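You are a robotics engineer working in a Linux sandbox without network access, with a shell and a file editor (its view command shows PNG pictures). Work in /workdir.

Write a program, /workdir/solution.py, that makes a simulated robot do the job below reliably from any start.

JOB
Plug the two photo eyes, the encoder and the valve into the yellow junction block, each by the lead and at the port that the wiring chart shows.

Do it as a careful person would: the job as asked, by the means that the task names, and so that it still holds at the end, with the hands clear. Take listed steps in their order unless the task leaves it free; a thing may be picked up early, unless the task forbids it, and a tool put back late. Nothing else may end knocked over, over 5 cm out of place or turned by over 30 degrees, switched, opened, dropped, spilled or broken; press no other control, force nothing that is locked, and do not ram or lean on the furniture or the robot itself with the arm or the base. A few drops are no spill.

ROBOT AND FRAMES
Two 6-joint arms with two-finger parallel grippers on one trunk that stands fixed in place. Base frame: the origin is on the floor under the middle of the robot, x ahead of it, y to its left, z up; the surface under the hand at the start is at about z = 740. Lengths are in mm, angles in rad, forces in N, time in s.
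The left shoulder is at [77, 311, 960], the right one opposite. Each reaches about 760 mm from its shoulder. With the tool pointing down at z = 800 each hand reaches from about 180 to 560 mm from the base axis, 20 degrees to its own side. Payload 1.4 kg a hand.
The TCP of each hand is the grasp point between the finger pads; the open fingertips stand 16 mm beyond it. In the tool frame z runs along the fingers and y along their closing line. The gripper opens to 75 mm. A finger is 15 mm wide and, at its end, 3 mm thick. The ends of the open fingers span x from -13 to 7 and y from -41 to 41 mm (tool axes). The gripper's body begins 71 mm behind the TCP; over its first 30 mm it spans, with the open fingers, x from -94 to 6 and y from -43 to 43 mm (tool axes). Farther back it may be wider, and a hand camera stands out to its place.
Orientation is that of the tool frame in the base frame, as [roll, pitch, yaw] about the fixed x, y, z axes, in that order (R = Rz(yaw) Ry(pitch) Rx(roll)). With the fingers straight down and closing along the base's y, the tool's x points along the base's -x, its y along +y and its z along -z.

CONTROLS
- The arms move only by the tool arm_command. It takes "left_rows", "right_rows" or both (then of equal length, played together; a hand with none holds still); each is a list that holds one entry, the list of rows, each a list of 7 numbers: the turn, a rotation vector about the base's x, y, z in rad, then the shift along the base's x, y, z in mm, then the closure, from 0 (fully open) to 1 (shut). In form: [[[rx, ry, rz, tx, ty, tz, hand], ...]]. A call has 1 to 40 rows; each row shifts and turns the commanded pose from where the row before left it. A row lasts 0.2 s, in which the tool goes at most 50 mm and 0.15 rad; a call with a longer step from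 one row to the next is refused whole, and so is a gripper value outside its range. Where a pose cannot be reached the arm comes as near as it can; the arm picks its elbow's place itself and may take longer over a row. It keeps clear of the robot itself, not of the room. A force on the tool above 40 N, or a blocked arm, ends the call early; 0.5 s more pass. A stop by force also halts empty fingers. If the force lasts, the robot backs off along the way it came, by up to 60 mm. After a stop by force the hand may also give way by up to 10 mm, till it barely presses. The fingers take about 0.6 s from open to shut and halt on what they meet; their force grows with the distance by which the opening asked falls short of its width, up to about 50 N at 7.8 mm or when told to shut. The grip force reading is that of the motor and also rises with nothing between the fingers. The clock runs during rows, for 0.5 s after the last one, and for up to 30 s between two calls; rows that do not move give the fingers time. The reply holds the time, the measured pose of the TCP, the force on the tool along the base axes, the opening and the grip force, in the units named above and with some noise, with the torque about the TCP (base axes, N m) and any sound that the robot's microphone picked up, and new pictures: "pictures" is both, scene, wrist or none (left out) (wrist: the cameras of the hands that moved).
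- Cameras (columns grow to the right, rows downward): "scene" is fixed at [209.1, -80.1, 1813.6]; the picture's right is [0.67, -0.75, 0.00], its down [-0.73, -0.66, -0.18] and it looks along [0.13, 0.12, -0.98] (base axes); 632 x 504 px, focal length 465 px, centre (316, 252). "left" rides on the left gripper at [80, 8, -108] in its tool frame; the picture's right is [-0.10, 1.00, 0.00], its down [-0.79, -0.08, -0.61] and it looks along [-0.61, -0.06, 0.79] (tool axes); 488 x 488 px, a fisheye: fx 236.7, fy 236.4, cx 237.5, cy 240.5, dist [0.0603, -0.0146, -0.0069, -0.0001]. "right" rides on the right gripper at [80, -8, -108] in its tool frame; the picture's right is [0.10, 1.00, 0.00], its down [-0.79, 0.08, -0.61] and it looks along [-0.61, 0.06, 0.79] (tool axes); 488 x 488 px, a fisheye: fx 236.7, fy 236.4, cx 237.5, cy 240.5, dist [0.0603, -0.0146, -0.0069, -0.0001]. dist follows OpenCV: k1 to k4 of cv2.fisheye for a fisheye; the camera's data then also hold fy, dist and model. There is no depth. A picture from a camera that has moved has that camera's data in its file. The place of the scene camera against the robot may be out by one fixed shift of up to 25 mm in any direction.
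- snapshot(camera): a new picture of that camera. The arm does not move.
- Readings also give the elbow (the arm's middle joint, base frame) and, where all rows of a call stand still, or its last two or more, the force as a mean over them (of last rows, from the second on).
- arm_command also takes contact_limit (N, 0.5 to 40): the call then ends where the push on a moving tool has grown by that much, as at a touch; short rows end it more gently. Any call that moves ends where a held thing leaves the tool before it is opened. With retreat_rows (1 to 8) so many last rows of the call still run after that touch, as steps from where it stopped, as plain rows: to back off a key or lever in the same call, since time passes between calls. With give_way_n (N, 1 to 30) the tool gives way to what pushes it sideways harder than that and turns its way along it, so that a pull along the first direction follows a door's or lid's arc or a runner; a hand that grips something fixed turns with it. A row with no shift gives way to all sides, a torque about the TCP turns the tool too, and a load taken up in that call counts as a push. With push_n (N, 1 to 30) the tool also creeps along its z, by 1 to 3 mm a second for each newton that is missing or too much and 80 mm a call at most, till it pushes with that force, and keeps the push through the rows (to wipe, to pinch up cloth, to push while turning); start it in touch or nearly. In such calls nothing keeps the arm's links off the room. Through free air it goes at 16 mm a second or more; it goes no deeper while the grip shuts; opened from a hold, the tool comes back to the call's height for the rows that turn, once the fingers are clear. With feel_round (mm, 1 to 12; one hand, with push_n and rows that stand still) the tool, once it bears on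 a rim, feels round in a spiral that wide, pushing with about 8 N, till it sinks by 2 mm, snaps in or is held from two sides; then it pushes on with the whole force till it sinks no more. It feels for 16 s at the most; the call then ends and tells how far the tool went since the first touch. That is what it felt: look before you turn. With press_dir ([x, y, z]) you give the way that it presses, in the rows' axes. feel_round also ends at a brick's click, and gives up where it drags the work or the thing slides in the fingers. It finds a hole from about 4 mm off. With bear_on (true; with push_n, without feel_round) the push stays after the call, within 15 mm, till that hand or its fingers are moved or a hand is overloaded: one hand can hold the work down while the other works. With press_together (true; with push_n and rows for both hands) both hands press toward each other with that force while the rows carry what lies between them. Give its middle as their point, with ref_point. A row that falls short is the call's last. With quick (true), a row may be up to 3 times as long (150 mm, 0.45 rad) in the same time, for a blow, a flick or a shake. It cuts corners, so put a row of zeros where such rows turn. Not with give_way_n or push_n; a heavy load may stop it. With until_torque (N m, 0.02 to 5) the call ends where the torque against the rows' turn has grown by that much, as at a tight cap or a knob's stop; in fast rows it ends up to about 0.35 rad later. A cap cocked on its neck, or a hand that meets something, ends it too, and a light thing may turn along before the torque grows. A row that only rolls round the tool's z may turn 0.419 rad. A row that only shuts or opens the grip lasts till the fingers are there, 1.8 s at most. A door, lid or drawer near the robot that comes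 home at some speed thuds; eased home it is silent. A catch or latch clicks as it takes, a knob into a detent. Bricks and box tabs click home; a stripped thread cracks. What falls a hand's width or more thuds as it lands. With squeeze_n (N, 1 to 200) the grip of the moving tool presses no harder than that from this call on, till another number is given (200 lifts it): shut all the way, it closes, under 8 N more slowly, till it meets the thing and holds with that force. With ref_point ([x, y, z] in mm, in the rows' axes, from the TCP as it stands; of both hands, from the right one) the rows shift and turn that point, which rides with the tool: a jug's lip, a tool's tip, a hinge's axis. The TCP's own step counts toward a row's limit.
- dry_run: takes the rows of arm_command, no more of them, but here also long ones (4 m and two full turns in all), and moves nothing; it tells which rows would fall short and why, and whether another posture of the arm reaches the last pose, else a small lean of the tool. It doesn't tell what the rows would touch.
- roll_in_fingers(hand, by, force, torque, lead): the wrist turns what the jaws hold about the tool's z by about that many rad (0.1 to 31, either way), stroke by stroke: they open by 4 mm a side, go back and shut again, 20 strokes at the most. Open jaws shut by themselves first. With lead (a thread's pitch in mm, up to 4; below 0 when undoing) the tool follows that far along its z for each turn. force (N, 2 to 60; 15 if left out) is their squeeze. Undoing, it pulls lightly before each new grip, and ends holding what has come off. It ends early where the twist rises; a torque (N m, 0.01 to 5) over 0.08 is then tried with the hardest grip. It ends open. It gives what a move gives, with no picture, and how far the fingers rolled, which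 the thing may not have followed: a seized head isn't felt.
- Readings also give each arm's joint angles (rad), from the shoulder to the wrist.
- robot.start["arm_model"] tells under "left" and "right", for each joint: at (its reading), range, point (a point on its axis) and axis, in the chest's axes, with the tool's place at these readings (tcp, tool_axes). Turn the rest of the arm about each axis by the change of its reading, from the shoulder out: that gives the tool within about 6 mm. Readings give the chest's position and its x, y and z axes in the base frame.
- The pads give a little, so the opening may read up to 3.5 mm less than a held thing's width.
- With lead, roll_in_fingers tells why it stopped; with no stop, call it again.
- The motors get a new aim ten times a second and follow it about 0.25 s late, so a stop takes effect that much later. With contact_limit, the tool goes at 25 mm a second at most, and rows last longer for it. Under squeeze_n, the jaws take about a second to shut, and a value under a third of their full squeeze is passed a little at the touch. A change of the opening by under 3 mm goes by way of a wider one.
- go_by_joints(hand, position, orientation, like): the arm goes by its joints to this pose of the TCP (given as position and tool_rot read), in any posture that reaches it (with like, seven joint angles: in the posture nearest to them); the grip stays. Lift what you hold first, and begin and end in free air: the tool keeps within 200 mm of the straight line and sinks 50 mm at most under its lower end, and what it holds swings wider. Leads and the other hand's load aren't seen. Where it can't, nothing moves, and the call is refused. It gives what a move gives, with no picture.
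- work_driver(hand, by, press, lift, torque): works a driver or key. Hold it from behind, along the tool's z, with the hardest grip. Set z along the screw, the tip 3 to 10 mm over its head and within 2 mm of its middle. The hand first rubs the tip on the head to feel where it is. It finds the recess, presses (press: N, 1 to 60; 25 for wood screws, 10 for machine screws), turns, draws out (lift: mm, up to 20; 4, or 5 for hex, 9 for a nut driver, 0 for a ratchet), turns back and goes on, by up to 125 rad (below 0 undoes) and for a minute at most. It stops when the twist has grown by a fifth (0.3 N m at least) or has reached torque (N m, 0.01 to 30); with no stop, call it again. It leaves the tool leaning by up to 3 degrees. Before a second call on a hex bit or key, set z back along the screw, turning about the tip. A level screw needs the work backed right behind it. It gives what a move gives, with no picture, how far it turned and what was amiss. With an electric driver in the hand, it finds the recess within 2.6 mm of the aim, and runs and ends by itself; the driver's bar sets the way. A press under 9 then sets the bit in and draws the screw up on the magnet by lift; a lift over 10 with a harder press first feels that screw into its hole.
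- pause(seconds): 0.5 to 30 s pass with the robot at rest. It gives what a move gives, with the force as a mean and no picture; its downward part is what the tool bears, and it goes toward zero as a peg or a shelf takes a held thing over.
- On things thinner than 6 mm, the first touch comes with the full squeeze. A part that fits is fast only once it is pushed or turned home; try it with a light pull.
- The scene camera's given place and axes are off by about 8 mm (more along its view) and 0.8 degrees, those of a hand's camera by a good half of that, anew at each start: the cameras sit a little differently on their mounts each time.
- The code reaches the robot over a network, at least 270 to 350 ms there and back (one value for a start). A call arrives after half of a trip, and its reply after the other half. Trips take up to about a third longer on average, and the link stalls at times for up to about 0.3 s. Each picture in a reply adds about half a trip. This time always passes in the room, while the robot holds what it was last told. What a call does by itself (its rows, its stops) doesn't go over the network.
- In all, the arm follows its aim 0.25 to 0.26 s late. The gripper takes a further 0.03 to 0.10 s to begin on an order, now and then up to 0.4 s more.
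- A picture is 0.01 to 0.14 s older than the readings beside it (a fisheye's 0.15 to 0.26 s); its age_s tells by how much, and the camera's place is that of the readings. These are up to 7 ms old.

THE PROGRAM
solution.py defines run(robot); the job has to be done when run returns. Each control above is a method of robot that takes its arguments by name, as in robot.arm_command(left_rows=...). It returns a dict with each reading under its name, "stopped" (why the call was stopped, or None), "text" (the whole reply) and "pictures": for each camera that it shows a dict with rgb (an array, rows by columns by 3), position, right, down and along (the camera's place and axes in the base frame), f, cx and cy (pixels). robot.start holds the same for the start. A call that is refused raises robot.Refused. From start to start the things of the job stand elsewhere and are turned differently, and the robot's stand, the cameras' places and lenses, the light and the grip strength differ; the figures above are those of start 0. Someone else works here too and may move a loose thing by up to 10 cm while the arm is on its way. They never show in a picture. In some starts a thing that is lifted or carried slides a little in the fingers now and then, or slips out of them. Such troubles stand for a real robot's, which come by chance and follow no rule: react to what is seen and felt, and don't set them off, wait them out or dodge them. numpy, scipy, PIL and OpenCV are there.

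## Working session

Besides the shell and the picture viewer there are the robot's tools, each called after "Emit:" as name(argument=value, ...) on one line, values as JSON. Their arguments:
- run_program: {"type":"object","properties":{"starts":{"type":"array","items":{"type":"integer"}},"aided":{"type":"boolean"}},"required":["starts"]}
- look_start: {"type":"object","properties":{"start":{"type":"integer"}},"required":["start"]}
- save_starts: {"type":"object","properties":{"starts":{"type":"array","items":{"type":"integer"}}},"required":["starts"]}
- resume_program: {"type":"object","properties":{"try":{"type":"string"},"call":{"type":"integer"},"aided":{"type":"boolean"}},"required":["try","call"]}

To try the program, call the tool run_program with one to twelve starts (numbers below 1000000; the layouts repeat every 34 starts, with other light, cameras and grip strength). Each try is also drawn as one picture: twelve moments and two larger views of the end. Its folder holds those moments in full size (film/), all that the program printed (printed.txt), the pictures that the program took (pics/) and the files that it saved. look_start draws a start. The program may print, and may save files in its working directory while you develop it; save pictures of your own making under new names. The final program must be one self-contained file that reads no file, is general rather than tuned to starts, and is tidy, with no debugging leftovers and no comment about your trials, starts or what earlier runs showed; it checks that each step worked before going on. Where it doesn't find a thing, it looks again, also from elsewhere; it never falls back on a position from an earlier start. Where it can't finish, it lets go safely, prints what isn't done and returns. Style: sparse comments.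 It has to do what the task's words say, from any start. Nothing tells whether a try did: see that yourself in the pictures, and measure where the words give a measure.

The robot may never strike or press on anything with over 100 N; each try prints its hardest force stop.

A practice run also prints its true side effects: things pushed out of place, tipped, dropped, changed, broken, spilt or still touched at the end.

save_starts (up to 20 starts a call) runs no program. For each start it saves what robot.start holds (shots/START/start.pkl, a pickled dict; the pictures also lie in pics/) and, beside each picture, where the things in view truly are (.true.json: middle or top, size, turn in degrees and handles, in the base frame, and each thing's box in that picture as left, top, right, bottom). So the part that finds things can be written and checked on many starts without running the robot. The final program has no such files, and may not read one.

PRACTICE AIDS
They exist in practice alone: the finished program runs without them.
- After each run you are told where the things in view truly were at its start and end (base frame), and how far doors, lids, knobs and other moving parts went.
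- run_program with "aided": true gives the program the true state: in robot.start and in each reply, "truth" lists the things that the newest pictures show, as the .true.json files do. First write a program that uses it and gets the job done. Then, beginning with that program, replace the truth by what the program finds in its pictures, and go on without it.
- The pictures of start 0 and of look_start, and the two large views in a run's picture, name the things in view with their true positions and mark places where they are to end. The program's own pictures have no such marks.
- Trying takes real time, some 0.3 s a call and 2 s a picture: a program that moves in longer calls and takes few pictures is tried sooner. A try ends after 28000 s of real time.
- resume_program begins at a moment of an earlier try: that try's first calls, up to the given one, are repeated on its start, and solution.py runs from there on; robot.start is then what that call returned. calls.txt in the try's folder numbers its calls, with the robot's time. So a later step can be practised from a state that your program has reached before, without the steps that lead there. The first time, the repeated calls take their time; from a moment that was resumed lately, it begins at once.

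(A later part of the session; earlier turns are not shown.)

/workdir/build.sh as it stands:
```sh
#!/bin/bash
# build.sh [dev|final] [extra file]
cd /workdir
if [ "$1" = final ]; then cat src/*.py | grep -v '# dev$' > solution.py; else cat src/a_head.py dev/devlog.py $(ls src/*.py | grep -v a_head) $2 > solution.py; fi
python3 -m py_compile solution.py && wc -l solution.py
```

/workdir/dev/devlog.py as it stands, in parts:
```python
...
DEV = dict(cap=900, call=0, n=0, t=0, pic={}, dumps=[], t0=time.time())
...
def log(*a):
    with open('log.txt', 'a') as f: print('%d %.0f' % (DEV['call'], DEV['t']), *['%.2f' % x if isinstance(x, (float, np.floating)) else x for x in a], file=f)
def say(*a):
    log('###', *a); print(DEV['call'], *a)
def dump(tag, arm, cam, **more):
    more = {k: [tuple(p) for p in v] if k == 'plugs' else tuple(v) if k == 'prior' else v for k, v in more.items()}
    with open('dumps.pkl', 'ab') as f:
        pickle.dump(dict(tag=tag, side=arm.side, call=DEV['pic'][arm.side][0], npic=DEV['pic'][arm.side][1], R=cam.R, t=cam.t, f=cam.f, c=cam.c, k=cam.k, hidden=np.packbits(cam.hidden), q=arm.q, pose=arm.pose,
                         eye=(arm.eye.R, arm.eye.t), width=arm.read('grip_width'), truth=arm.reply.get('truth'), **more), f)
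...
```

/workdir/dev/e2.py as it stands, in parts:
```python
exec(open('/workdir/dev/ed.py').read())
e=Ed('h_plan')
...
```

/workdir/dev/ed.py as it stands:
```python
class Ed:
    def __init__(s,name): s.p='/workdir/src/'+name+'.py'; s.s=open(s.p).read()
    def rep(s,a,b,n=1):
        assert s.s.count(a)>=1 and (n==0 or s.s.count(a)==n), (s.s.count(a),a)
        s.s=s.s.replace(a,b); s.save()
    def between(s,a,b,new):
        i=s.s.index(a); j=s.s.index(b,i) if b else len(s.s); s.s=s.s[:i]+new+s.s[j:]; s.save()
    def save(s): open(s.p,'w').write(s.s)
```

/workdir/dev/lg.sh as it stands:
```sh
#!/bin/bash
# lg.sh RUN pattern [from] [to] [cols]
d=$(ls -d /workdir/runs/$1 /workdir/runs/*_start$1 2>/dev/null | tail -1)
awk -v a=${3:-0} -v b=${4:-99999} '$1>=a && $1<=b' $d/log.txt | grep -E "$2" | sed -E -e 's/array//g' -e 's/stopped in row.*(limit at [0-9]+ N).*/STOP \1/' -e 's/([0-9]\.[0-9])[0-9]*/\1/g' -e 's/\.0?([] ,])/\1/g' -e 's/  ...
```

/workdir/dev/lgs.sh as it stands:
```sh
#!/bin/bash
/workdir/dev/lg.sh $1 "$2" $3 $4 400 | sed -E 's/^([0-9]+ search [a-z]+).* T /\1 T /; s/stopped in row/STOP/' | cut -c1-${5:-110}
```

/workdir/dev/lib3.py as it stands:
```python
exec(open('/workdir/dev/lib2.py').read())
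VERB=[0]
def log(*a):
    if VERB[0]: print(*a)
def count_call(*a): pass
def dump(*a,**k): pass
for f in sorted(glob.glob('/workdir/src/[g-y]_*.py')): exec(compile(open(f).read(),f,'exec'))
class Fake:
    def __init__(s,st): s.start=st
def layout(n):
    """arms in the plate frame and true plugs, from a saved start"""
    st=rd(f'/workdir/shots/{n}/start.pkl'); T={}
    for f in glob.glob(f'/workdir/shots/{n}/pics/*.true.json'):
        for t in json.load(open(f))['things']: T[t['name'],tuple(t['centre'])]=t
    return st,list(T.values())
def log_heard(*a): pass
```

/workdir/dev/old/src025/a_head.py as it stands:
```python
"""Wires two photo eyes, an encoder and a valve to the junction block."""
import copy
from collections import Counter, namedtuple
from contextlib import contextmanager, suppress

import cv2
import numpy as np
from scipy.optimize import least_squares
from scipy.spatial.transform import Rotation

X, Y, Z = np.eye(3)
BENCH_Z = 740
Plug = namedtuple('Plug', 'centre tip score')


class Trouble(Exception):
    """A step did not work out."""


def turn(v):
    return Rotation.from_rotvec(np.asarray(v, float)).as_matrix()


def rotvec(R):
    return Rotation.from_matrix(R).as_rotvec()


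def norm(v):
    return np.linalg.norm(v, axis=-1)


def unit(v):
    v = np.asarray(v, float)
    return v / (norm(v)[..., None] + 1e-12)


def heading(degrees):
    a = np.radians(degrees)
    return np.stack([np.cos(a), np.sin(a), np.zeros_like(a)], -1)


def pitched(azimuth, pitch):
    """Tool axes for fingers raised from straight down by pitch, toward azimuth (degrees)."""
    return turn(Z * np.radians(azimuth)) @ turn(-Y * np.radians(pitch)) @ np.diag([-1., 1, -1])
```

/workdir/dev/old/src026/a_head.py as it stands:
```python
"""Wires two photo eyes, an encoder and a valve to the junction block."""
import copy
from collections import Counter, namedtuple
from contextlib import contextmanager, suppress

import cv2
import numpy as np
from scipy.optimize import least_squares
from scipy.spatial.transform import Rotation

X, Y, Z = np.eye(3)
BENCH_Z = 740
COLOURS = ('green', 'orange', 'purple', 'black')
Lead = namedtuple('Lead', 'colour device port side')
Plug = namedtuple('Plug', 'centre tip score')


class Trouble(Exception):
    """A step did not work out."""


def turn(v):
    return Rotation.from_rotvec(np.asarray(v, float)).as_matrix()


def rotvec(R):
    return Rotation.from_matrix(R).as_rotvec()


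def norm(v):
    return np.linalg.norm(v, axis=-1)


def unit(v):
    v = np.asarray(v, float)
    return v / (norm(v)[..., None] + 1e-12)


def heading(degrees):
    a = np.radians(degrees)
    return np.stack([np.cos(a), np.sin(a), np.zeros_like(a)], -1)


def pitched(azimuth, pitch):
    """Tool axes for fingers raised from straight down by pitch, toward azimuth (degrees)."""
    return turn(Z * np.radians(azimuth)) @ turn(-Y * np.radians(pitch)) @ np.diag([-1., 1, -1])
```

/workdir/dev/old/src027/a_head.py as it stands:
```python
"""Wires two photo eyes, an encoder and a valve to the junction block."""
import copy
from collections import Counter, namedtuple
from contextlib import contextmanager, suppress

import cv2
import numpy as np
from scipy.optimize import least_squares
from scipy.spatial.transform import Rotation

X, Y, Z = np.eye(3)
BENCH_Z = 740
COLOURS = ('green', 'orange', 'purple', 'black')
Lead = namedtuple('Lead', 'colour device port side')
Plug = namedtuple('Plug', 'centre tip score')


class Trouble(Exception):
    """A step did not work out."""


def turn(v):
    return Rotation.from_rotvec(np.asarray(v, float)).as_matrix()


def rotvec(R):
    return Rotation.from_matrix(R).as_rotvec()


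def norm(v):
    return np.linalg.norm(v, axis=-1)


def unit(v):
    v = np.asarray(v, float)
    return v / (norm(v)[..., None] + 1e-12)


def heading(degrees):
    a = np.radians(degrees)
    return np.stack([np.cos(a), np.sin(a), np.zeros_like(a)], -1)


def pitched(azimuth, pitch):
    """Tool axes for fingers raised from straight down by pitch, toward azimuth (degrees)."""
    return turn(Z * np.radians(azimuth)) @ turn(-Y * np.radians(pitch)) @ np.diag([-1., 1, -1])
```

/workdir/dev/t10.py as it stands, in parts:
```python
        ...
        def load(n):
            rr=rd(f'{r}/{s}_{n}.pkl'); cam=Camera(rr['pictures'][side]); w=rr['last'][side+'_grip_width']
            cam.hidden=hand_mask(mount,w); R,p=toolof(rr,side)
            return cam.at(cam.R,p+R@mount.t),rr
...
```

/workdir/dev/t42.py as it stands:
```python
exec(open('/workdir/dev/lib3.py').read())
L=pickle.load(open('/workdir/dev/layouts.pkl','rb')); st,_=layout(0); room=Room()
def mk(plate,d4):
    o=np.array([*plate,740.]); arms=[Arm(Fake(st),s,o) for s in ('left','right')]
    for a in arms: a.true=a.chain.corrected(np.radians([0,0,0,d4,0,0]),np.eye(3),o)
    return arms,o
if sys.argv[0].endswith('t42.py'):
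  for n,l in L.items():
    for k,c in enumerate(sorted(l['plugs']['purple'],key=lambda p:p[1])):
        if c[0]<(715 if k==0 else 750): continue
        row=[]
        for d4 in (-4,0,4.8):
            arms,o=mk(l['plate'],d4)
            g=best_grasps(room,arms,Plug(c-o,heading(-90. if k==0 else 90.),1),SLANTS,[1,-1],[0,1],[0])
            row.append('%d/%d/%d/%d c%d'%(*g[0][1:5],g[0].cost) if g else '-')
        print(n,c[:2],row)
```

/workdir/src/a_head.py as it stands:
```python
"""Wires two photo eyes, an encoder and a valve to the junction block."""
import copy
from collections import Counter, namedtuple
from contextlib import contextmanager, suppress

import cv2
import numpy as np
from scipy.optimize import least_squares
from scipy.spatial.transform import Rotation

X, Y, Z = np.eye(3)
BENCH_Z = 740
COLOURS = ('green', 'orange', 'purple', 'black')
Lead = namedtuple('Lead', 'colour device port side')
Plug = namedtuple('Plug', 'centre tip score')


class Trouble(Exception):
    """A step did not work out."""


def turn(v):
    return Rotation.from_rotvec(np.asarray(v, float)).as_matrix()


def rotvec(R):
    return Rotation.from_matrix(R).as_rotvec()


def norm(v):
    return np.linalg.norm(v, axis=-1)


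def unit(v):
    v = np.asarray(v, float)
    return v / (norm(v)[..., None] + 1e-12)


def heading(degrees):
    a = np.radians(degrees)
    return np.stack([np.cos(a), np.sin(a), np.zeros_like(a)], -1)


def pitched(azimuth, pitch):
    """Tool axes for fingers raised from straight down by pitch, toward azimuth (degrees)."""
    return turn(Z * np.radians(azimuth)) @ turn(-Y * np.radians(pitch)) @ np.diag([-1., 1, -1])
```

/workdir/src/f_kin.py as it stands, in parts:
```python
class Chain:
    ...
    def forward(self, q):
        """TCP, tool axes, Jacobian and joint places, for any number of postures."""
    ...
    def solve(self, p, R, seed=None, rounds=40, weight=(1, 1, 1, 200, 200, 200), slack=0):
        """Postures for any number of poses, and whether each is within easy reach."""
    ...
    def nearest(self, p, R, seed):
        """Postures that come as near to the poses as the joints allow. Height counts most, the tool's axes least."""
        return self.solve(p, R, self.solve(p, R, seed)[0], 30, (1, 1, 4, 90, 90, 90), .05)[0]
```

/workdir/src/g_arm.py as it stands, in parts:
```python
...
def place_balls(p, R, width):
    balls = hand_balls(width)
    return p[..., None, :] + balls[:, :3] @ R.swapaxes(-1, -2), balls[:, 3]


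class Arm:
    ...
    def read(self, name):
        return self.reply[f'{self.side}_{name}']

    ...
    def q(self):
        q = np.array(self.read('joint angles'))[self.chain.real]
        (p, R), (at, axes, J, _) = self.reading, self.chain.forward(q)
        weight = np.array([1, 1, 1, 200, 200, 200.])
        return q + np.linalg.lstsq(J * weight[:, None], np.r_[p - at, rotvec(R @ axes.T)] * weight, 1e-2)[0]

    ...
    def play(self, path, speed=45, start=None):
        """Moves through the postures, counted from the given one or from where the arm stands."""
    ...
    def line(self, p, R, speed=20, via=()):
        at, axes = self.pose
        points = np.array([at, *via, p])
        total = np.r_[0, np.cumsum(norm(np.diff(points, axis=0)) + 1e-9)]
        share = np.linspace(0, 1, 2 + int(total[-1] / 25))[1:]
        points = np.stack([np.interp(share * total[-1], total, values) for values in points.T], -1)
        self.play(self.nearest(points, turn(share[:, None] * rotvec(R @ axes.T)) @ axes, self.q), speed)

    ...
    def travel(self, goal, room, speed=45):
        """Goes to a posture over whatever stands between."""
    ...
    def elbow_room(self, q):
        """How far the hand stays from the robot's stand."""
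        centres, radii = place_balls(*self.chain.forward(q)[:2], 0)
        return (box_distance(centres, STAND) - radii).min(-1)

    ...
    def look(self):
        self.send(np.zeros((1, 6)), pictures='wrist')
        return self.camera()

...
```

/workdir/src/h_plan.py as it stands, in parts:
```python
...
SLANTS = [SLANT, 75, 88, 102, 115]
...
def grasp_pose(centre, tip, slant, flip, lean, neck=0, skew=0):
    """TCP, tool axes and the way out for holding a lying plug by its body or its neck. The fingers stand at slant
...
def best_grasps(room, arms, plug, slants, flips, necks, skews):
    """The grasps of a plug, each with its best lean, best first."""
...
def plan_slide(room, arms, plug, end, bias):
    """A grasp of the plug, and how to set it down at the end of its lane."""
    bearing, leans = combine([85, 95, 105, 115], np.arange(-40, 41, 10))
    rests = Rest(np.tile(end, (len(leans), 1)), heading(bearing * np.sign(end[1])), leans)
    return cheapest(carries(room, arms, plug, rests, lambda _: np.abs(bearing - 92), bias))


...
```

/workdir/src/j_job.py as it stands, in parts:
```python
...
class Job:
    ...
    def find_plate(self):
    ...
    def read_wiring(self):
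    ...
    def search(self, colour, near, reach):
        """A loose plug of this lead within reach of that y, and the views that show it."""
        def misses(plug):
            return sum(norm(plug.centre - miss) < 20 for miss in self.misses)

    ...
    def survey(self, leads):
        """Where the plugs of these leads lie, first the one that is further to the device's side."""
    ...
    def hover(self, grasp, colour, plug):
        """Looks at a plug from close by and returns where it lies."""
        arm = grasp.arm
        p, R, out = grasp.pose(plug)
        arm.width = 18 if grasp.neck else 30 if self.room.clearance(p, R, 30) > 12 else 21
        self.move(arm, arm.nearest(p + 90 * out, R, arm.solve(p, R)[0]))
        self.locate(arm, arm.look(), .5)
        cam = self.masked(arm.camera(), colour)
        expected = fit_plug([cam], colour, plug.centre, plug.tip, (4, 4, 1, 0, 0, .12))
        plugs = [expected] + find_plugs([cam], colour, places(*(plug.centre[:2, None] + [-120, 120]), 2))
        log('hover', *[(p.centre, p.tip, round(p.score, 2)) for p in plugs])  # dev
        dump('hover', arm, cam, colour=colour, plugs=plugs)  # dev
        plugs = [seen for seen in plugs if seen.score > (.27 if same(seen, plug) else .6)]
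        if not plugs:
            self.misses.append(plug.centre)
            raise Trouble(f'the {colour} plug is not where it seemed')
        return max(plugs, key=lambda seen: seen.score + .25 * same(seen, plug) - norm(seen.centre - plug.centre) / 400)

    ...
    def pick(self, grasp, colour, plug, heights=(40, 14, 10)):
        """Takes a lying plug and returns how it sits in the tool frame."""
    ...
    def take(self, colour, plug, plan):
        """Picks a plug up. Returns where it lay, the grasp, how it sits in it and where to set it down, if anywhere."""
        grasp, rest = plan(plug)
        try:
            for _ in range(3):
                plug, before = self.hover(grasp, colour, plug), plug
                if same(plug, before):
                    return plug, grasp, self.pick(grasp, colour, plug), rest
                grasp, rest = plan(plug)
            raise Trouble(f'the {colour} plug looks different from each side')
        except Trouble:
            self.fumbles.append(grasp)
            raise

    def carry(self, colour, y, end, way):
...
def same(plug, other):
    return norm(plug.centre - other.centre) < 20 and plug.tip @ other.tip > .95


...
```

```bash
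cd /workdir; cat > /tmp/e3.py <<'E'
exec(open('dev/ed.py').read())
e=Ed('j_job')
e.rep("""        if not plugs:
            self.misses.append(plug.centre)
""","""        if not plugs:
""")
e.rep("""14.5:
            self.misses.append(plug.centre)
""","""14.5:
""")
e.rep("""        grasp, rest = plan(plug)
        try:
            for _ in range(3):
                plug, before = self.hover(grasp, colour, plug), plug
                if same(plug, before):
                    return plug, grasp, self.pick(grasp, colour, plug), rest
                grasp, rest = plan(plug)
            raise Trouble(f'the {colour} plug looks different from each side')
        except Trouble:
            self.fumbles.append(grasp)
            raise
""","""        grasp = None
        try:
            for _ in range(3):
                grasp, rest = plan(plug)
                plug, before = self.hover(grasp, colour, plug), plug
                if same(plug, before):
                    break
            return plug, grasp, self.pick(grasp, colour, plug), rest
        except Trouble:
            self.misses.append(plug.centre)
            self.fumbles += [grasp] if grasp else []
            raise
""")
E
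python3 /tmp/e3.py; ./build.sh dev; cp -r src dev/old/src027b; python3 - <<'E'
import pickle, numpy as np
L=pickle.load(open('/workdir/dev/layouts.pkl','rb'))
for n,l in L.items():
    ch=[t for t in l['things'] if 'chart' in t['name']]
    o=np.array([*l['plate'],0])
    P=sorted(l['plugs']['purple'],key=lambda p:p[1])
    if not ch: print(n,'no chart'); continue
    c=ch[0]; yaw=np.radians(c['yaw']); 
    if n in (12,23,26): print(c)
    yaw=(yaw+np.pi/4)%(np.pi/2)-np.pi/4
    back=np.array([np.cos(yaw),np.sin(yaw)]); al=np.array([-back[1],back[0]]); mid=np.array(c['centre'][:2])-96.5*back
    cs=[mid-210*al,mid+210*al]
    if len(P)<2: continue
    gap=[round(k[0]-np.interp(k[1],[P[0][1],P[1][1]],[P[0][0],P[1][0]])) if P[0][1]-25<k[1]<P[1][1]+25 else None for k in cs]
    print(n,'plate',o[:2].round(),'purple',P[0][:2],P[1][:2],'corners',cs[0].round(),cs[1].round(),'gap',gap, 'plug gaps',[round((mid-p[:2])@back) if abs((p[:2]-mid)@al)<235 else None for p in P])
E
cat src/e_wiring.py; cat dev/chart_track.py
```

```text
1653 solution.py
0 no chart
1 no chart
2 no chart
3 no chart
4 no chart
5 no chart
6 no chart
7 no chart
8 no chart
9 no chart
10 no chart
11 no chart
12 no chart
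13 no chart
14 no chart
15 no chart
16 no chart
17 no chart
18 no chart
19 no chart
20 no chart
22 no chart
23 no chart
24 no chart
25 no chart
26 no chart
27 no chart
28 no chart
29 no chart
30 no chart
31 no chart
32 no chart
33 no chart
# Chart frame: x into its face, y to the left, z up the face from its foot; mm.
CHART_LEAN = turn(Y * np.radians(30))
CHART_PORTS = {port: (0, 137.5 - 55 * k, 117) for k, port in enumerate('ABCDEF')}
CHART_DEVICES = {name: (0, 152 - 101.3 * k, 189) for k, name in enumerate(('near eye', 'far eye', 'encoder', 'valve'))}
CHART = [Box('label', (0, 1), (-210, 210), (0, 303)), Box('yellow', (-.2, 0), (-168, 168), (47, 106)),
         *[Cyl('black', 0, (y, 91), 9, (-.4, -.2)) for _, y, _ in CHART_PORTS.values()]]


def line_colour(cam, place):
    """The colour of the upright line at this place of the chart: '' for bare paper, None where it is not in view."""
    uv = cam.project(np.add(place, [[(0, y, z) for z in (-3, 0, 3)] for y in range(-16, 17, 2)]))
    if not cam.shows(uv).all() or sample(cam.hidden, uv).any():
        return None
    across = features(sample(cam.image, uv).mean(1))
    inks = (across[5:-5] - across[across[:, 0].argmax()]) / SPREAD
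    ink = inks[norm(inks).argmax()]
    looks = unit(np.array([np.subtract(LOOKS[colour], LOOKS['label']) for colour in COLOURS]) / SPREAD)
    log('   ink', ink, looks @ unit(ink))  # dev
    return COLOURS[(looks @ ink).argmax()] if norm(ink) > 1.2 else ''


def read_chart(cam):
    """The leads that the chart asks for and the two ends of its foot; None unless the picture shows all of it."""
    place = spot_bar(cam, 66, (280, 440), (30, 200))
    if place is None:
        return None
    axes = turn(Z * place[3])
    face, share = register(cam.within(axes @ CHART_LEAN, place[:3] - 38 * axes[:, 0]), CHART, 1.5)
    log('chart', place, share)  # dev
    devices, ports = ({name: line_colour(face, at) for name, at in names.items()} for names in (CHART_DEVICES, CHART_PORTS))
    if share < .4 or Counter(devices.values()) != Counter(COLOURS) or Counter(ports.values()) != Counter(COLOURS + ('', '')):
        return None
    leads = [Lead(colour, device, port, np.sign(SOCKETS[device][1])) for device, colour in devices.items() for port in ports if ports[port] == colour]
    return leads, (cam.t + (np.outer([-210, 210], Y) - face.t) @ face.R @ cam.R.T) * [1, 1, 0]


exec(open('/workdir/dev/v.py').read().split("if __name__")[0])
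for r in sys.argv[1:]:
    last=None; o=[]
    for d in dumps(findrun(r)):
        for t in d['truth'] or []:
            if 'chart' in t['name']:
                v=(*map(int,t['centre'][:2]),int(t['yaw']),t['tilt'])
                if v!=last: o.append((d['call'],v)); last=v
    print(r,o[:8])
```

```bash
cd /workdir; for r in 12 23 26; do dev/lgs.sh 027_start$r 'plan|###|chart' 0 80 150; done; python3 dev/v.py 027_start12 3 1 17:- 30:- 36:- >/dev/null; cp view/a.png view/c1.png;  python3 dev/v.py 027_start23 3 1 17:- 30:- 36:- >/dev/null; cp view/a.png view/c2.png; python3 dev/v.py 027_start26 3 1 17:- 30:- 36:- >/dev/null; python3 -c "
import cv2,numpy as np
cv2.imwrite('view/a.png',np.vstack([cv2.imread('view/'+n+'.png') for n in ('c1','c2','a')]))"
```

```text
16 chart [340.9 83 0 -0.1] 0.8
16 chart [Leadcolour='orange' device='near eye' port='C' side=1.0 Leadcolour='green' device='far eye' port='A' side=1.0 Leadcolour='purple' device='en
25 ### purple pinned [271.8 -46.8 0] [290.7 -259.6 8.8]
30 plan 17.5 right [88 1 15 0 0 15.8] [227.4 -255.9 -95 0]
54 ### purple carried
67 plan 6.8 left [75 1 0 0 0 0.5] [80 558 95 0]
15 chart [352.3 -48.1 0 0] 0.7
15 chart [Leadcolour='orange' device='near eye' port='C' side=1.0 Leadcolour='green' device='far eye' port='A' side=1.0 Leadcolour='purple' device='en
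24 ### purple pinned [287.9 73.8 0] [333.8 279.4 7.6]
28 plan 65.1 left [115 1 -50 1 0 73.1] [244.1 280 95 -20]
52 ### purple carried
66 plan 6.8 left [75 1 0 0 0 0.5] [80 558 95 0]
15 chart [324.5 64.7 0 -0.1] 0.7
15 chart [Leadcolour='orange' device='near eye' port='C' side=1.0 Leadcolour='green' device='far eye' port='A' side=1.0 Leadcolour='purple' device='en
24 ### purple pinned [267.2 -85.9 0] [300 -315.3 7.6]
29 plan 56.7 right [88 1 45 1 0 59.9] [219 -312.7 -85 20]
53 ### purple carried
66 plan 6.8 left [75 1 0 0 0 0.5] [80 558 95 0]
```

View /workdir/view/a.png

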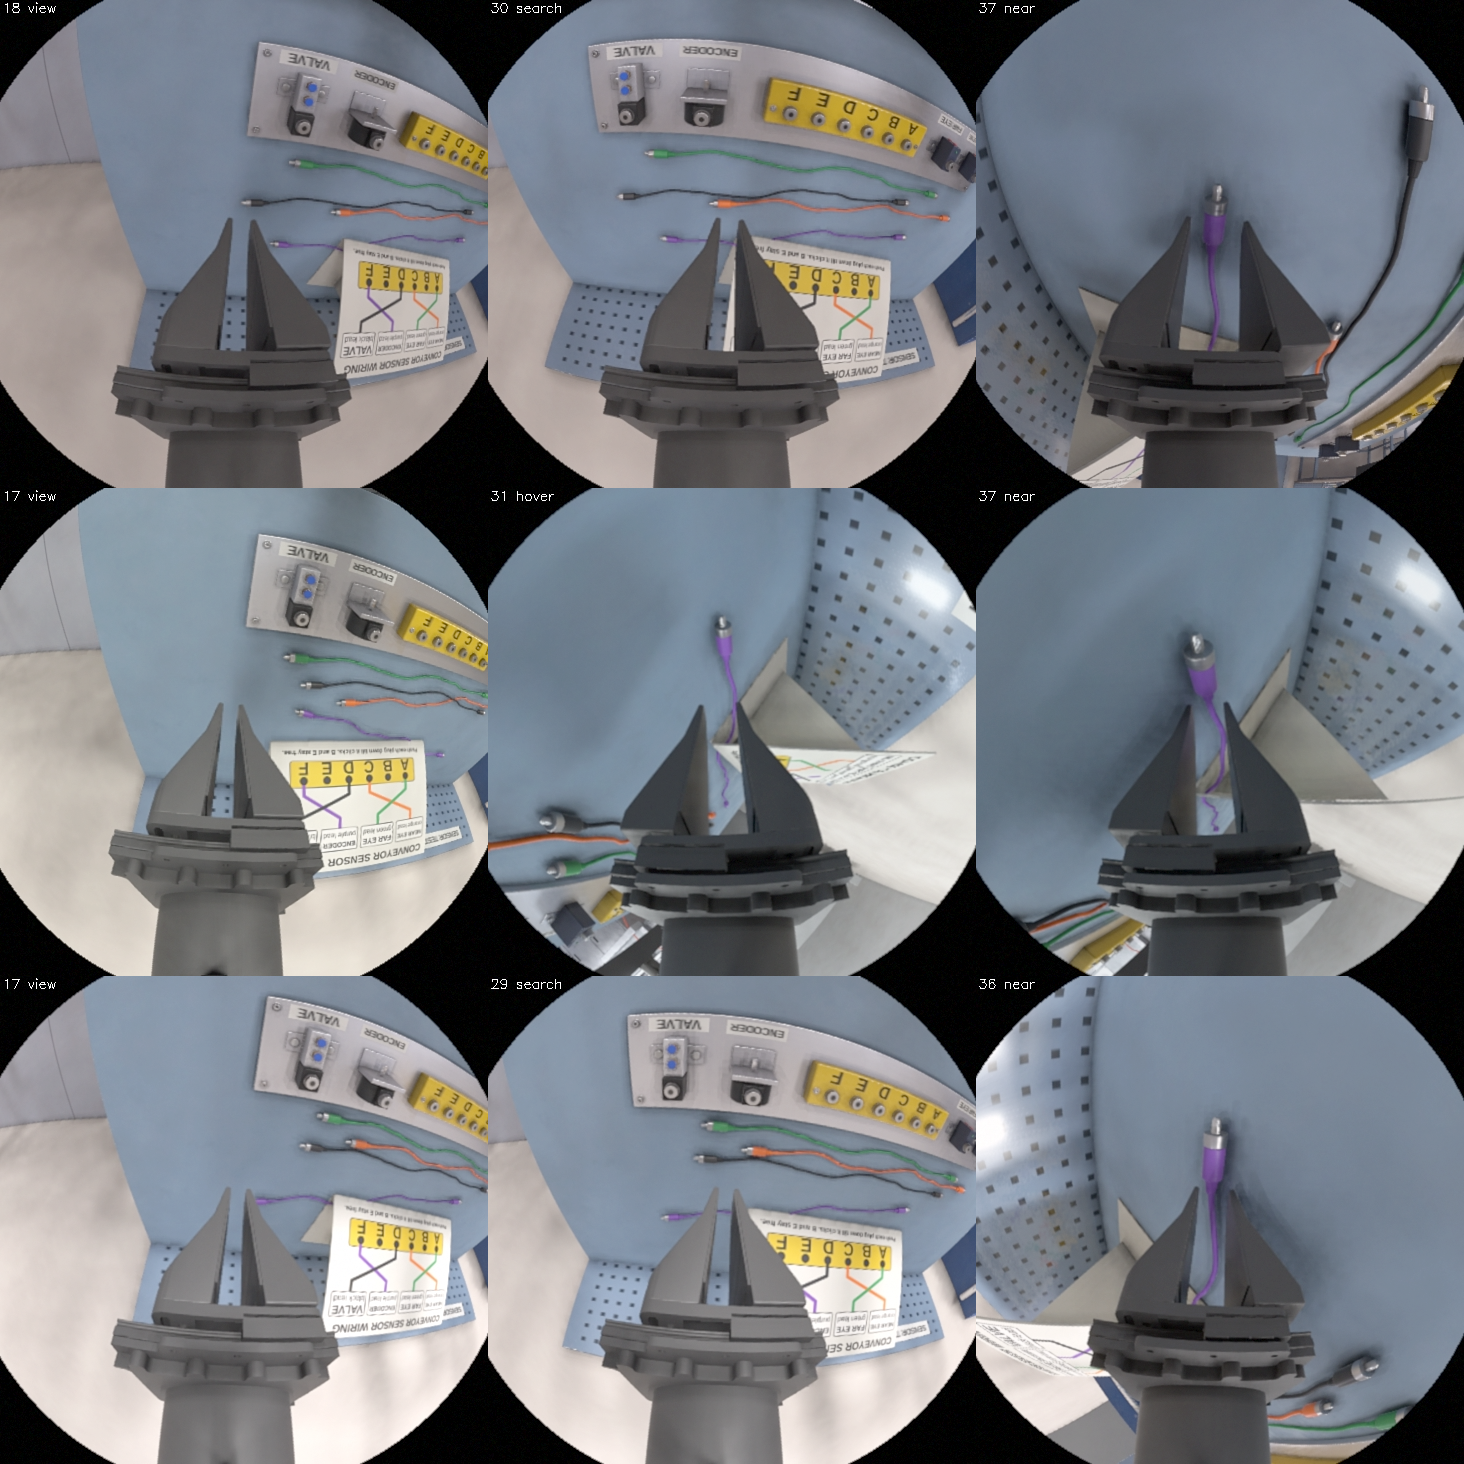

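```bash
cd /workdir; cat dev/v.py | head -40; cat dev/surv.py; for r in 12 23 26; do grep -m2 -E ' fit ' runs/027_start$r/log.txt | tail -1 | cut -c1-150; grep -m1 -o 'array(\[\[.*' runs/027_start$r/log.txt; grep -A1 -m1 'chart (\[Lead' runs/027_start$r/log.txt | tail -1; done; python3 dev/chart_track.py 027_start12 027_start23 027_start26; sed -n 44,50p runs/027_start12/calls.txt | cut -c1-250; cat src/f_kin.py
```

```text
"""v.py RUN cols scale [x0,y0,x1,y1] call[:tag] ... -> view/a.png"""
exec(open('/workdir/dev/lib3.py').read())
def dumps(run):
    out=[]
    with open(run+'/dumps.pkl','rb') as f:
        while True:
            try: out.append(pickle.load(f))
            except EOFError: break
    calls=sorted({d['call'] for d in out})
    for d in out: d.setdefault('npic',calls.index(d['call']))
    return out
def camof(run,d):
    rgb=cv2.imread(d.get('file') or sorted([f for f in glob.glob(run+'/pics/*.png') if '/000_' not in f],key=lambda f:int(f.split('/')[-1].split('_')[0]))[d['npic']])[:,:,::-1].copy()
    cam=Camera(dict(rgb=rgb,position=d['t'],right=d['R'][:,0],down=d['R'][:,1],along=d['R'][:,2],f=d['f'][0],fy=d['f'][1],cx=d['c'][0],cy=d['c'][1],dist=d['k']))
    cam.hidden=np.unpackbits(d['hidden'])[:488*488].reshape(488,488)
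    return cam
def findrun(s): return sorted(glob.glob(f'/workdir/runs/{s}' if '_' in s else f'/workdir/runs/*_start{s}'))[-1]
def draw(run,d,box,sc,plain=False):
    cam=camof(run,d); x0,y0,x1,y1=box; im=gam(zoom(cam.rgb,x0,y0,x1,y1,sc)) if sc>=1 else gam(cv2.resize(cam.rgb[y0:y1,x0:x1],None,fx=sc,fy=sc,interpolation=cv2.INTER_AREA))
    def pts(P,col):
        for u,v in (cam.project(P)+.5-[x0,y0])*sc: cv2.circle(im,(int(u),int(v)),0 if sc<3 else 1,col,-1)
    if not plain:
        if d['tag']=='reg':
            room=Room(); room.seated=d['seated']; pts(Outline(cam,room.solids,BENCH,cam.hidden).P,(255,0,255))
        for k,p in enumerate(d.get('plugs',[])):
            p=Plug(*p); A=plug_axes(p.tip,Y+.01*X); o=Outline(cam.within(A,p.centre),plug_model(d['colour'])); pts(p.centre+o.P@A.T,(255,0,0) if k==0 else (255,255,0))
    cv2.putText(im,f"{d['call']} {d['tag']}",(2,12),0,.45,(255,255,255),1)
    return im
if __name__=='__main__' and sys.argv[0].endswith('v.py'):
    run=findrun(sys.argv[1]); D=dumps(run); cols=int(sys.argv[2]); sc=float(sys.argv[3]); A=sys.argv[4:]; box=(0,0,488,488)
    if ',' in A[0]: box=tuple(map(int,A.pop(0).split(',')))
    ims=[]
    for a in A:
        if '/' in a: r,a=a.split('/'); run=findrun(r); D=dumps(run)
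        c,_,tag=a.partition(':'); plain=tag=='-'; tag='' if plain else tag
        d=min([d for d in D if not tag or d['tag']==tag][::-1],key=lambda d:abs(d['call']-int(c)))
        ims.append(draw(run,d,box,sc,plain))
    wr('a',tile(ims,cols))
"""surv.py RUN ... -> mosaics of each 4-view survey"""
exec(open('/workdir/dev/top.py').read().split("if sys.argv[0]")[0])
ims=[]
for a in sys.argv[1:]:
    r,_,sel=a.partition(':'); run=findrun(r); D=[d for d in dumps(run) if d['tag']=='view']; n=0
    for i in range(len(D)-3):
        if np.abs(np.array([d['t'][1] for d in D[i:i+4]])-[-380,-150,150,380]).max()>45: continue
        n+=1
        if sel and str(n) not in sel.split(','): continue
        x,y=np.meshgrid(np.arange(330,-60,-2.),np.arange(630,-630,-2.),indexing='ij'); Pt=np.stack([x,y,np.full_like(x,3)],-1)
        best=np.full(x.shape,1e9); im=np.zeros(x.shape+(3,),np.float32)
        for d in D[i:i+4]:
            c=camof(run,d); uv=c.project(Pt); dd=norm(Pt-c.t); ok=c.shows(uv)&(sample(cv2.dilate(c.hidden,np.ones((9,9))),uv)==0)&(dd<best)
            im[ok]=sample(c.image,uv)[ok]; best[ok]=dd[ok]
        im=gam(im).copy(); cv2.putText(im,f"{r} #{n} {D[i+3]['call']}",(2,14),0,.5,(255,0,0),1); ims.append(im)
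wr('a',tile(ims[:12],2))
14 44 fit [339.94 -50.39 738.26] [-0.03  0.58  0.17  0.19  2.99  2.08 -0.7  -0.31  0.34  0.29  2.27 -1.8   0.91]
array([[ 260.57, -126.03,    0.  ],
       [ 319.92,  289.76,    0.  ]]))
13 42 fit [437.57   1.09 739.09] [-0.29 -0.2  -0.03  0.05 -0.2  -0.87  0.35  0.34  0.09  0.16  2.77 -1.34 -2.38]
array([[ 324.31, -264.08,   -0.  ],
       [ 279.44,  153.41,    0.  ]]))
13 41 fit [440.02  -0.88 739.02] [-0.02  0.11  0.22  0.23  3.06  1.11 -0.75 -0.04  0.04 -0.15 -3.68  1.41  0.69]
array([[ 260.26, -165.64,    0.  ],
       [ 297.13,  252.71,   -0.  ]]))
027_start12 [(3, (725, 21, -97, 0)), (58, (691, -5, -104, 0)), (315, (552, -267, -94, 1)), (330, (571, -270, -97, 1)), (332, (574, -270, -98, 1)), (334, (581, -270, -98, 1)), (336, (583, -269, -98, 1)), (341, (585, -269, -99, 1))]
027_start23 [(6, (839, -53, -84, 0)), (57, (800, -28, -76, 0)), (315, (709, -165, -28, 19)), (330, (744, -183, -38, 1)), (333, (760, -183, -42, 0)), (343, (765, -176, -46, 0)), (346, (767, -173, -47, 0)), (348, (785, -160, -57, 0))]
027_start26 [(2, (814, 40, -95, 0)), (57, (781, 6, -101, 0)), (311, (650, -207, -95, 1)), (367, (641, -189, -100, 1)), (371, (641, -190, -100, 1)), (433, (642, -190, -100, 1)), (439, (670, -70, -109, 0)), (538, (671, -68, -102, 0))]
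44 126.2 s arm_command
45 127.7 s arm_command
46 129.4 s arm_command
47 130.5 s arm_command
48 136.3 s arm_command
49 137.6 s arm_command
50 138.6 s arm_command
class Chain:
    """Kinematics of one arm."""

    def __init__(self, start, side):
        model = start['arm_model'][side]
        axes, origin = np.array(start['chest axes'], float), np.array(start['chest position'], float)
        self.real = np.flatnonzero(norm(np.array(model['axis'], float)) > .5)
        self.home = np.array(model['at'])[self.real]
        self.low, self.high = np.array(model['range'])[self.real].T + [[.1], [-.1]]
        self.low[2], self.high[3] = max(self.low[2], .55), min(self.high[3], 1.42)
        self.points = np.array(model['point'])[self.real] @ axes + origin
        self.axes = unit(np.array(model['axis'])[self.real] @ axes)
        self.tcp = np.array(model['tcp']) @ axes + origin
        self.tool = Rotation.from_matrix((np.array(model['tool_axes']) @ axes).T).as_matrix()
        self.datum = self.solve(np.array([400, 300 if side == 'left' else -300, 850.]), pitched(0, 0))[0]

    def corrected(self, offsets, R, origin):
        """This chain in the frame that has axes R and this origin, with offsets added to its joint readings.
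        The readings of the TCP's place are taken to be right in the datum posture."""
        chain = copy.copy(self)
        origin = origin + self.forward(self.datum + offsets)[0] - self.forward(self.datum)[0]
        chain.home, chain.axes, chain.tool = self.home - offsets, self.axes @ R, R.T @ self.tool
        chain.points, chain.tcp = (self.points - origin) @ R, (self.tcp - origin) @ R
        return chain

    def margin(self, q):
        return np.minimum((q - self.low) * [1, 1, .5, 1, 1, 1], self.high - q).min(-1)

    def forward(self, q):
        """TCP, tool axes, Jacobian and joint places, for any number of postures."""
        q = np.asarray(q, float)
        angle = (q - self.home)[..., None, None]
        cross = np.cross(np.eye(3), self.axes[:, None])
        turns = np.eye(3) + np.sin(angle) * cross + (1 - np.cos(angle)) * (cross @ cross)
        R, t = np.broadcast_to(np.eye(3), q.shape[:-1] + (3, 3)), 0
        axes, joints = [], []
        for k, point in enumerate(self.points):
            axes.append(R @ self.axes[k])
            joints.append(R @ point + t)
            R = R @ turns[..., k, :, :]
            t = joints[-1] - R @ point
        p, axes, joints = R @ self.tcp + t, np.stack(axes, -2), np.stack(joints, -2)
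        J = np.concatenate([np.cross(axes, p[..., None, :] - joints), axes], -1).swapaxes(-1, -2)
        return p, R @ self.tool, J, joints

    def solve(self, p, R, seed=None, rounds=40, weight=(1, 1, 1, 200, 200, 200), slack=0):
        """Postures for any number of poses, and whether each is within easy reach."""
        q = np.broadcast_to(self.home if seed is None else seed, np.shape(p)[:-1] + (6,))
        low, high = self.low - slack, self.high + slack
        for _ in range(rounds):
            at, axes, J, _ = self.forward(q)
            off = rotvec((R @ axes.swapaxes(-1, -2)).reshape(-1, 3, 3)).reshape(at.shape)
            error = np.concatenate([p - at, off], -1) * weight
            if norm(error).max(initial=0) < .02:
                break
            Jt = J.swapaxes(-1, -2) * weight
            pull = (Jt @ error[..., None])[..., 0]
            Jt = Jt * np.where(pull > 0, q < high, q > low)[..., None]
            step = np.linalg.solve(Jt @ Jt.swapaxes(-1, -2) + 100 * np.eye(6), Jt @ error[..., None])[..., 0]
            q = np.clip(q + step * np.minimum(1, .4 / (np.abs(step).max(-1, keepdims=True) + 1e-9)), low, high)
        return q, norm(error) < 1

    def nearest(self, p, R, seed):
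        """Postures that come as near to the poses as the joints allow. Height counts most, the tool's axes least."""
        return self.solve(p, R, self.solve(p, R, seed)[0], 30, (1, 1, 4, 90, 90, 90), .05)[0]
```

```bash
cd /workdir
cat > dev/t63.py <<'E'
exec(open('/workdir/dev/t42.py').read().split("if sys.argv")[0])
np.set_printoptions(precision=2,suppress=True,linewidth=200)
C={12:((340,-50),[(260.6,-126,0),(320,290,0)]),23:((437.6,1),[(324,-264,0),(279,153,0)]),26:((440,-1),[(260,-166,0),(297,253,0)])}
def segd(P,a,b):
    t=np.clip(((P-a)@(b-a))/((b-a)@(b-a)),0,1); return norm(P-a-t[:,None]*(b-a))
for n,(plate,foot) in C.items():
    arms,o=mk(plate,0); foot=np.array(foot,float); room.foot=foot
    corner,other=foot if n!=23 else foot[::-1]; out=unit(corner-other); side=np.sign(out[1]); back=np.cross(out,Z)*side
    holder,puller=arms if side>0 else arms[::-1]
    P=min((p-o for p in L[n]['plugs']['purple']),key=lambda p:p@out); print(n,'front plug',P,'back',back)
    for pitch in (40,50,60):
        R=pitched(np.degrees(np.arctan2(back[1],back[0])),pitch); p=corner-52*out+45*(Z+.58*back)-5*back-16*R[:,2]
        qh,m=holder.solve(p,R); print('  brace',pitch,m)
    R=pitched(np.degrees(np.arctan2(back[1],back[0])),50); p=corner-52*out+45*(Z+.58*back)-5*back-16*R[:,2]; qh,m=holder.solve(p,R)
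    J=holder.true.forward(qh)[3]; print('  joints',J[[1,2,3,4]].round(),p.round())
    pivot=corner-70*out; r0=norm(P-pivot)
    print('  r0',r0,[ (g.slant,g.flip,g.lean,g.neck,round(g.cost)) for g in best_grasps(room,[puller],Plug(P,-out,1),SLANTS,[1,-1],[0,1],[0])[:5]])
    for al in (15,25,35):
        d=-back*np.cos(np.radians(al))+out*np.sin(np.radians(al)); row=[]
        for r in (r0-30,r0+60,r0+170):
            c=pivot+r*d+100*Z; leans=np.arange(-60,61,10.)
            pp,RR,_=grasp_pose(c,d,np.full(13,88.),1,leans); q,m=puller.solve(pp,RR)
            if m.max()<0: row.append('x'); continue
            k=np.argmax(np.minimum(m,.15)*100-np.abs(leans)/10); B,rad=place_balls(pp[k],RR[k],12)
            JJ=puller.true.forward(q[k])[3]; B=np.vstack([B,np.linspace(JJ[2],JJ[3],6)]); rad=np.r_[rad,np.full(6,40)]
            gap=min((segd(B,J[i],J[i+1])-rad-45).min() for i in (1,2,3)); gap=min(gap,(segd(B,J[4],p)-rad-50).min())
            row.append('%s lean %d m %.2f gap %d stand %d'%(c[:2].round(),leans[k],m[k],gap,puller.elbow_room(q[k])))
        print('  ',al,row)
E
OMP_NUM_THREADS=1 python3 dev/t63.py
```

```text
12 front plug [226. 250.   6.] back [ 0.99 -0.14 -0.  ]
  brace 40 0.3190277661335208
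  brace 50 0.4530293970307201
  brace 60 0.5483751223878263
  joints [[-262. -242.  220.]
 [ -68. -163.  381.]
 [ 129.  -82.  247.]
 [ 204.  -51.  224.]] [277. -76.  55.]
  r0 309.971676098812 [(np.int64(88), np.int64(-1), np.float64(0.0), np.int64(0), 1), (np.int64(75), np.int64(-1), np.float64(0.0), np.int64(0), 1), (np.int64(102), np.int64(1), np.float64(0.0), np.int64(0), 2), (np.int64(88), np.int64(1), np.float64(0.0), np.int64(0), 3), (np.int64(115), np.int64(1), np.float64(0.0), np.int64(0), 4)]
   15 ['[ -7. -90.] lean 20 m 0.29 gap -12 stand 118', '[ -97. -101.] lean 10 m 0.31 gap 6 stand 79', '[-206. -114.] lean 0 m 0.23 gap -1 stand -19']
   25 ['[   3. -138.] lean 20 m 0.15 gap -38 stand 121', '[ -84. -164.] lean 20 m 0.29 gap -2 stand 86', '[-189. -196.] lean 20 m 0.32 gap -8 stand 11']
   35 ['[  21. -183.] lean 30 m 0.21 gap -33 stand 120', '[ -60. -224.] lean 30 m 0.24 gap -4 stand 85', '[-158. -274.] lean 30 m 0.17 gap -54 stand 52']
23 front plug [ 230.4 -223.     7. ] back [ 0.99  0.11 -0.  ]
  brace 40 -1.0
  brace 50 -1.0
  brace 60 0.05590582026565466
  joints [[-359.  292.  220.]
 [-111.  202.  223.]
 [ 116.  120.  148.]
 [ 179.   98.   98.]] [293. 102.  55.]
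  r0 311.577953131655 [(np.int64(102), np.int64(1), np.float64(20.0), np.int64(0), 27), (np.int64(88), np.int64(-1), np.float64(20.0), np.int64(0), 30), (np.int64(115), np.int64(1), np.float64(20.0), np.int64(0), 31), (np.int64(102), np.int64(-1), np.float64(20.0), np.int64(0), 33), (np.int64(88), np.int64(1), np.float64(25.0), np.int64(0), 38)]
   15 ['[  8. 127.] lean -40 m 0.27 gap -10 stand 192', '[-81. 141.] lean -20 m 0.22 gap -21 stand 134', '[-189.  157.] lean -10 m 0.28 gap -14 stand 84']
   25 ['[ 20. 174.] lean -40 m 0.20 gap -47 stand 192', '[-65. 203.] lean -30 m 0.22 gap -52 stand 131', '[-169.  239.] lean -20 m 0.15 gap -47 stand 87']
   35 ['[ 40. 219.] lean -50 m 0.26 gap -40 stand 190', '[-39. 263.] lean -40 m 0.19 gap -47 stand 134', '[-135.  316.] lean -40 m 0.21 gap -46 stand 90']
26 front plug [219. 197.   7.] back [ 1.   -0.09 -0.  ]
  brace 40 -1.0
  brace 50 -1.0
  brace 60 0.20678150910069554
  joints [[-361. -292.  220.]
 [-117. -208.  273.]
 [ 120. -125.  245.]
 [ 197.  -99.  225.]] [ 273. -115.   55.]
  r0 297.1210207861429 [(np.int64(88), np.int64(-1), np.float64(-20.0), np.int64(0), 22), (np.int64(102), np.int64(1), np.float64(-20.0), np.int64(0), 23), (np.int64(115), np.int64(1), np.float64(-20.0), np.int64(0), 24), (np.int64(75), np.int64(-1), np.float64(-20.0), np.int64(0), 28), (np.int64(102), np.int64(-1), np.float64(-20.0), np.int64(0), 29)]
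   15 ['[   3. -142.] lean 40 m 0.25 gap 14 stand 188', '[ -86. -158.] lean 20 m 0.18 gap -10 stand 131', '[-194. -177.] lean 10 m 0.21 gap -19 stand 82']
   25 ['[  15. -187.] lean 40 m 0.19 gap -10 stand 189', '[ -70. -218.] lean 30 m 0.18 gap -27 stand 129', '[-173. -256.] lean 30 m 0.31 gap -28 stand 78']
   35 ['[  35. -230.] lean 50 m 0.24 gap -10 stand 187', '[ -43. -275.] lean 40 m 0.15 gap -38 stand 133', '[-139. -330.] lean 40 m 0.15 gap -58 stand 99']
```

```bash
cd /workdir; cat > dev/x_c1.py <<'E'

def wire(self):
    room = self.room
    lead = next(l for l in room.leads if l.colour == 'purple')
    ends = self.survey([lead])[lead]
    corner, other = sorted(room.foot, key=lambda c: abs(c[1]))
    out = unit(corner - other); side = np.sign(out[1]); back = np.cross(out, Z) * side
    holder, puller = self.arms if side > 0 else self.arms[::-1]
    front = min(ends, key=lambda c: c @ out)
    plug, _ = self.search('purple', front[1], 240)
    end = np.array([215, -380 * side, 7.])
    plug, grasp, held, rest = self.take('purple', plug, lambda at: plan_slide(room, [puller], at, end, lambda g: 60 * (g.flip < 0) + abs(g.slant - 88)))
    say('picked', DEV['call'])
    bearing = np.degrees(np.arctan2(back[1], back[0]))
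    R = np.array([pitched(bearing, pitch) for pitch in range(45, 75, 5)])
    p = corner - 52 * out + 60 * (Z + .58 * back) - 5 * back - 16 * R[..., 2]
    k = (holder.solve(p, R)[1] >= .03).argmax(); p, R = p[k], R[k]
    holder.width = 70
    holder.travel(holder.solve(p - 110 * R[:, 2], R)[0], room)
    dump('brace', holder, holder.look())
    holder.line(p, R, 10)
    dump('brace', holder, holder.look()); log('brace', holder.pose[0] - p, holder.read('force'), k)
    say('braced')
    pivot = corner - 70 * out; r0 = norm(plug.centre - pivot)
    def pose(al, r, z, lean):
        d = -back * np.cos(np.radians(al)) + out * np.sin(np.radians(al))
        return grasp._replace(lean=-side * lean, skew=0).pose(Plug(pivot + r * d + z * Z, d, 1))[:2]
    way = [pose(-60, r0 - 35, 80, 20), pose(-30, r0 - 35, 95, 35), pose(-5, r0 - 35, 95, 50), pose(ALPHA, r0 - 35, 95, 60)]
    q = puller.q; path = []
    for pp, RR in way:
        q = puller.nearest(pp, RR, q); path.append(q)
    puller.play(path, 25)
    dump('brace', holder, holder.look()); log('swung', puller.pose[0] - way[-1][0], puller.read('force'))
    for r in range(0, 200, 25):
        pp, RR = pose(ALPHA, r0 + r, 95 + r / 8, 60 - r / 10)
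        puller.line(pp, RR, 10)
        f = np.array(puller.read('force'))
        dump('brace', holder, holder.look()); log('pull', r, puller.pose[0] - pp, f, holder.pose[0] - p, holder.read('force'), puller.read('grip_width'))
        if norm(f) > 25:
            break
    say('pulled')
Job.wire = wire
ALPHA = 22
_run = run
def run(robot):
    job = Job(robot); DEV['job'] = job
    job.find_plate(); job.read_wiring()
    try:
        job.wire()
    except Trouble as t:
        say(t)
E
./build.sh dev dev/x_c1.py
```

```text
1704 solution.py
```

Emit:
run_program(starts=[12,23,26], aided=true)

```text
start 12: the program ran to its end; ended at 153 s after 68 calls; force stops 0; side effects: test purple lead a is still touched; test chart is still touched; picture: runs/028_start12/film.png
truly, at the start (base frame, mm): orange lead middle [508.0, 46.0, 743.0]; orange plug middle [486.0, 305.0, 747.0], turned -176.0 degrees; orange plug middle [529.0, -213.0, 747.0], turned 5.0 degrees; green lead middle [438.0, -57.0, 743.0]; green plug middle [437.0, 202.0, 747.0], turned 180.0 degrees; green plug middle [440.0, -317.0, 747.0], turned 180.0 degrees; purple lead middle [604.0, -55.0, 744.0]; purple plug middle [566.0, 200.0, 746.0], turned 6.0 degrees; purple plug middle [633.0, -311.0, 746.0], turned 176.0 degrees; black lead middle [499.0, -123.0, 743.0]; black plug middle [472.0, 135.0, 747.0], turned -175.0 degrees; black plug middle [527.0, -382.0, 747.0], turned -174.0 degrees
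truly, at the end (base frame, mm): orange lead middle [508.0, 46.0, 743.0]; orange plug middle [486.0, 305.0, 747.0], turned -176.0 degrees; orange plug middle [529.0, -213.0, 747.0], turned 5.0 degrees; green lead middle [438.0, -57.0, 743.0]; green plug middle [437.0, 202.0, 747.0], turned 180.0 degrees; green plug middle [440.0, -317.0, 747.0], turned 180.0 degrees; purple lead middle [438.0, -149.0, 786.0]; purple plug middle [183.0, -204.0, 843.0], turned -71.0 degrees; black lead middle [499.0, -123.0, 743.0]; black plug middle [472.0, 135.0, 747.0], turned -175.0 degrees; black plug middle [527.0, -382.0, 747.0], turned -174.0 degrees; wiring chart middle [719.0, 15.0, 873.0], turned -98.0 degrees
46 picked 46
50 braced
68 pulled

start 23: the program ran to its end; ended at 149 s after 69 calls; force stops 0; side effects: test purple lead b is still touched; test chart is still touched; test purple lead is still touched; picture: runs/028_start23/film.png
truly, at the start (base frame, mm): orange lead middle [588.0, 110.0, 743.0]; orange plug middle [557.0, 366.0, 747.0], turned 4.0 degrees; orange plug middle [627.0, -146.0, 747.0], turned 8.0 degrees; green lead middle [540.0, -11.0, 743.0]; green plug middle [533.0, 249.0, 747.0], turned -179.0 degrees; green plug middle [547.0, -270.0, 747.0], turned -179.0 degrees; purple lead middle [724.0, 31.0, 746.0]; purple plug middle [778.0, 281.0, 746.0], turned -6.0 degrees; purple plug middle [668.0, -222.0, 747.0], turned 169.0 degrees; black lead middle [579.0, 30.0, 744.0]; black plug middle [587.0, 288.0, 747.0], turned 180.0 degrees; black plug middle [597.0, -228.0, 746.0], turned 7.0 degrees
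truly, at the end (base frame, mm): orange lead middle [588.0, 110.0, 743.0]; orange plug middle [557.0, 366.0, 747.0], turned 4.0 degrees; orange plug middle [627.0, -146.0, 747.0], turned 8.0 degrees; green lead middle [540.0, -11.0, 743.0]; green plug middle [533.0, 249.0, 747.0], turned -179.0 degrees; green plug middle [547.0, -270.0, 747.0], turned -179.0 degrees; purple lead middle [641.0, 129.0, 776.0]; purple plug middle [786.0, 266.0, 747.0], turned 176.0 degrees; purple plug middle [408.0, 163.0, 833.0], turned -114.0 degrees; black lead middle [579.0, 30.0, 744.0]; black plug middle [587.0, 288.0, 747.0], turned 180.0 degrees; black plug middle [597.0, -228.0, 746.0], turned 7.0 degrees; wiring chart middle [835.0, -52.0, 873.0], turned -84.0 degrees
46 picked 46
51 braced
69 pulled

start 26: the program ran to its end; ended at 147 s after 67 calls; force stops 0; side effects: test purple lead a is still touched; test chart is still touched; test purple lead is still touched; picture: runs/028_start26/film.png
truly, at the start (base frame, mm): orange lead middle [567.0, 88.0, 743.0]; orange plug middle [567.0, 348.0, 747.0], turned 180.0 degrees; orange plug middle [567.0, -171.0, 747.0], turned 0.0 degrees; green lead middle [537.0, 24.0, 743.0]; green plug middle [544.0, 283.0, 747.0], turned 178.0 degrees; green plug middle [531.0, -236.0, 747.0], turned 178.0 degrees; purple lead middle [701.0, -60.0, 744.0]; purple plug middle [659.0, 196.0, 747.0], turned -171.0 degrees; purple plug middle [743.0, -315.0, 747.0], turned -170.0 degrees; black lead middle [594.0, 13.0, 743.0]; black plug middle [597.0, 273.0, 747.0], turned 178.0 degrees; black plug middle [591.0, -247.0, 747.0], turned 179.0 degrees
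truly, at the end (base frame, mm): orange lead middle [567.0, 88.0, 743.0]; orange plug middle [567.0, 348.0, 747.0], turned 180.0 degrees; orange plug middle [567.0, -171.0, 747.0], turned 0.0 degrees; green lead middle [537.0, 24.0, 743.0]; green plug middle [544.0, 283.0, 747.0], turned 178.0 degrees; green plug middle [531.0, -236.0, 747.0], turned 178.0 degrees; purple lead middle [602.0, -130.0, 779.0]; purple plug middle [365.0, -198.0, 842.0], turned -74.0 degrees; purple plug middle [811.0, -200.0, 747.0], turned 30.0 degrees; black lead middle [594.0, 13.0, 743.0]; black plug middle [597.0, 273.0, 747.0], turned 178.0 degrees; black plug middle [591.0, -247.0, 747.0], turned 179.0 degrees; wiring chart middle [801.0, 45.0, 873.0], turned -93.0 degrees
44 picked 44
49 braced
67 pulled
```

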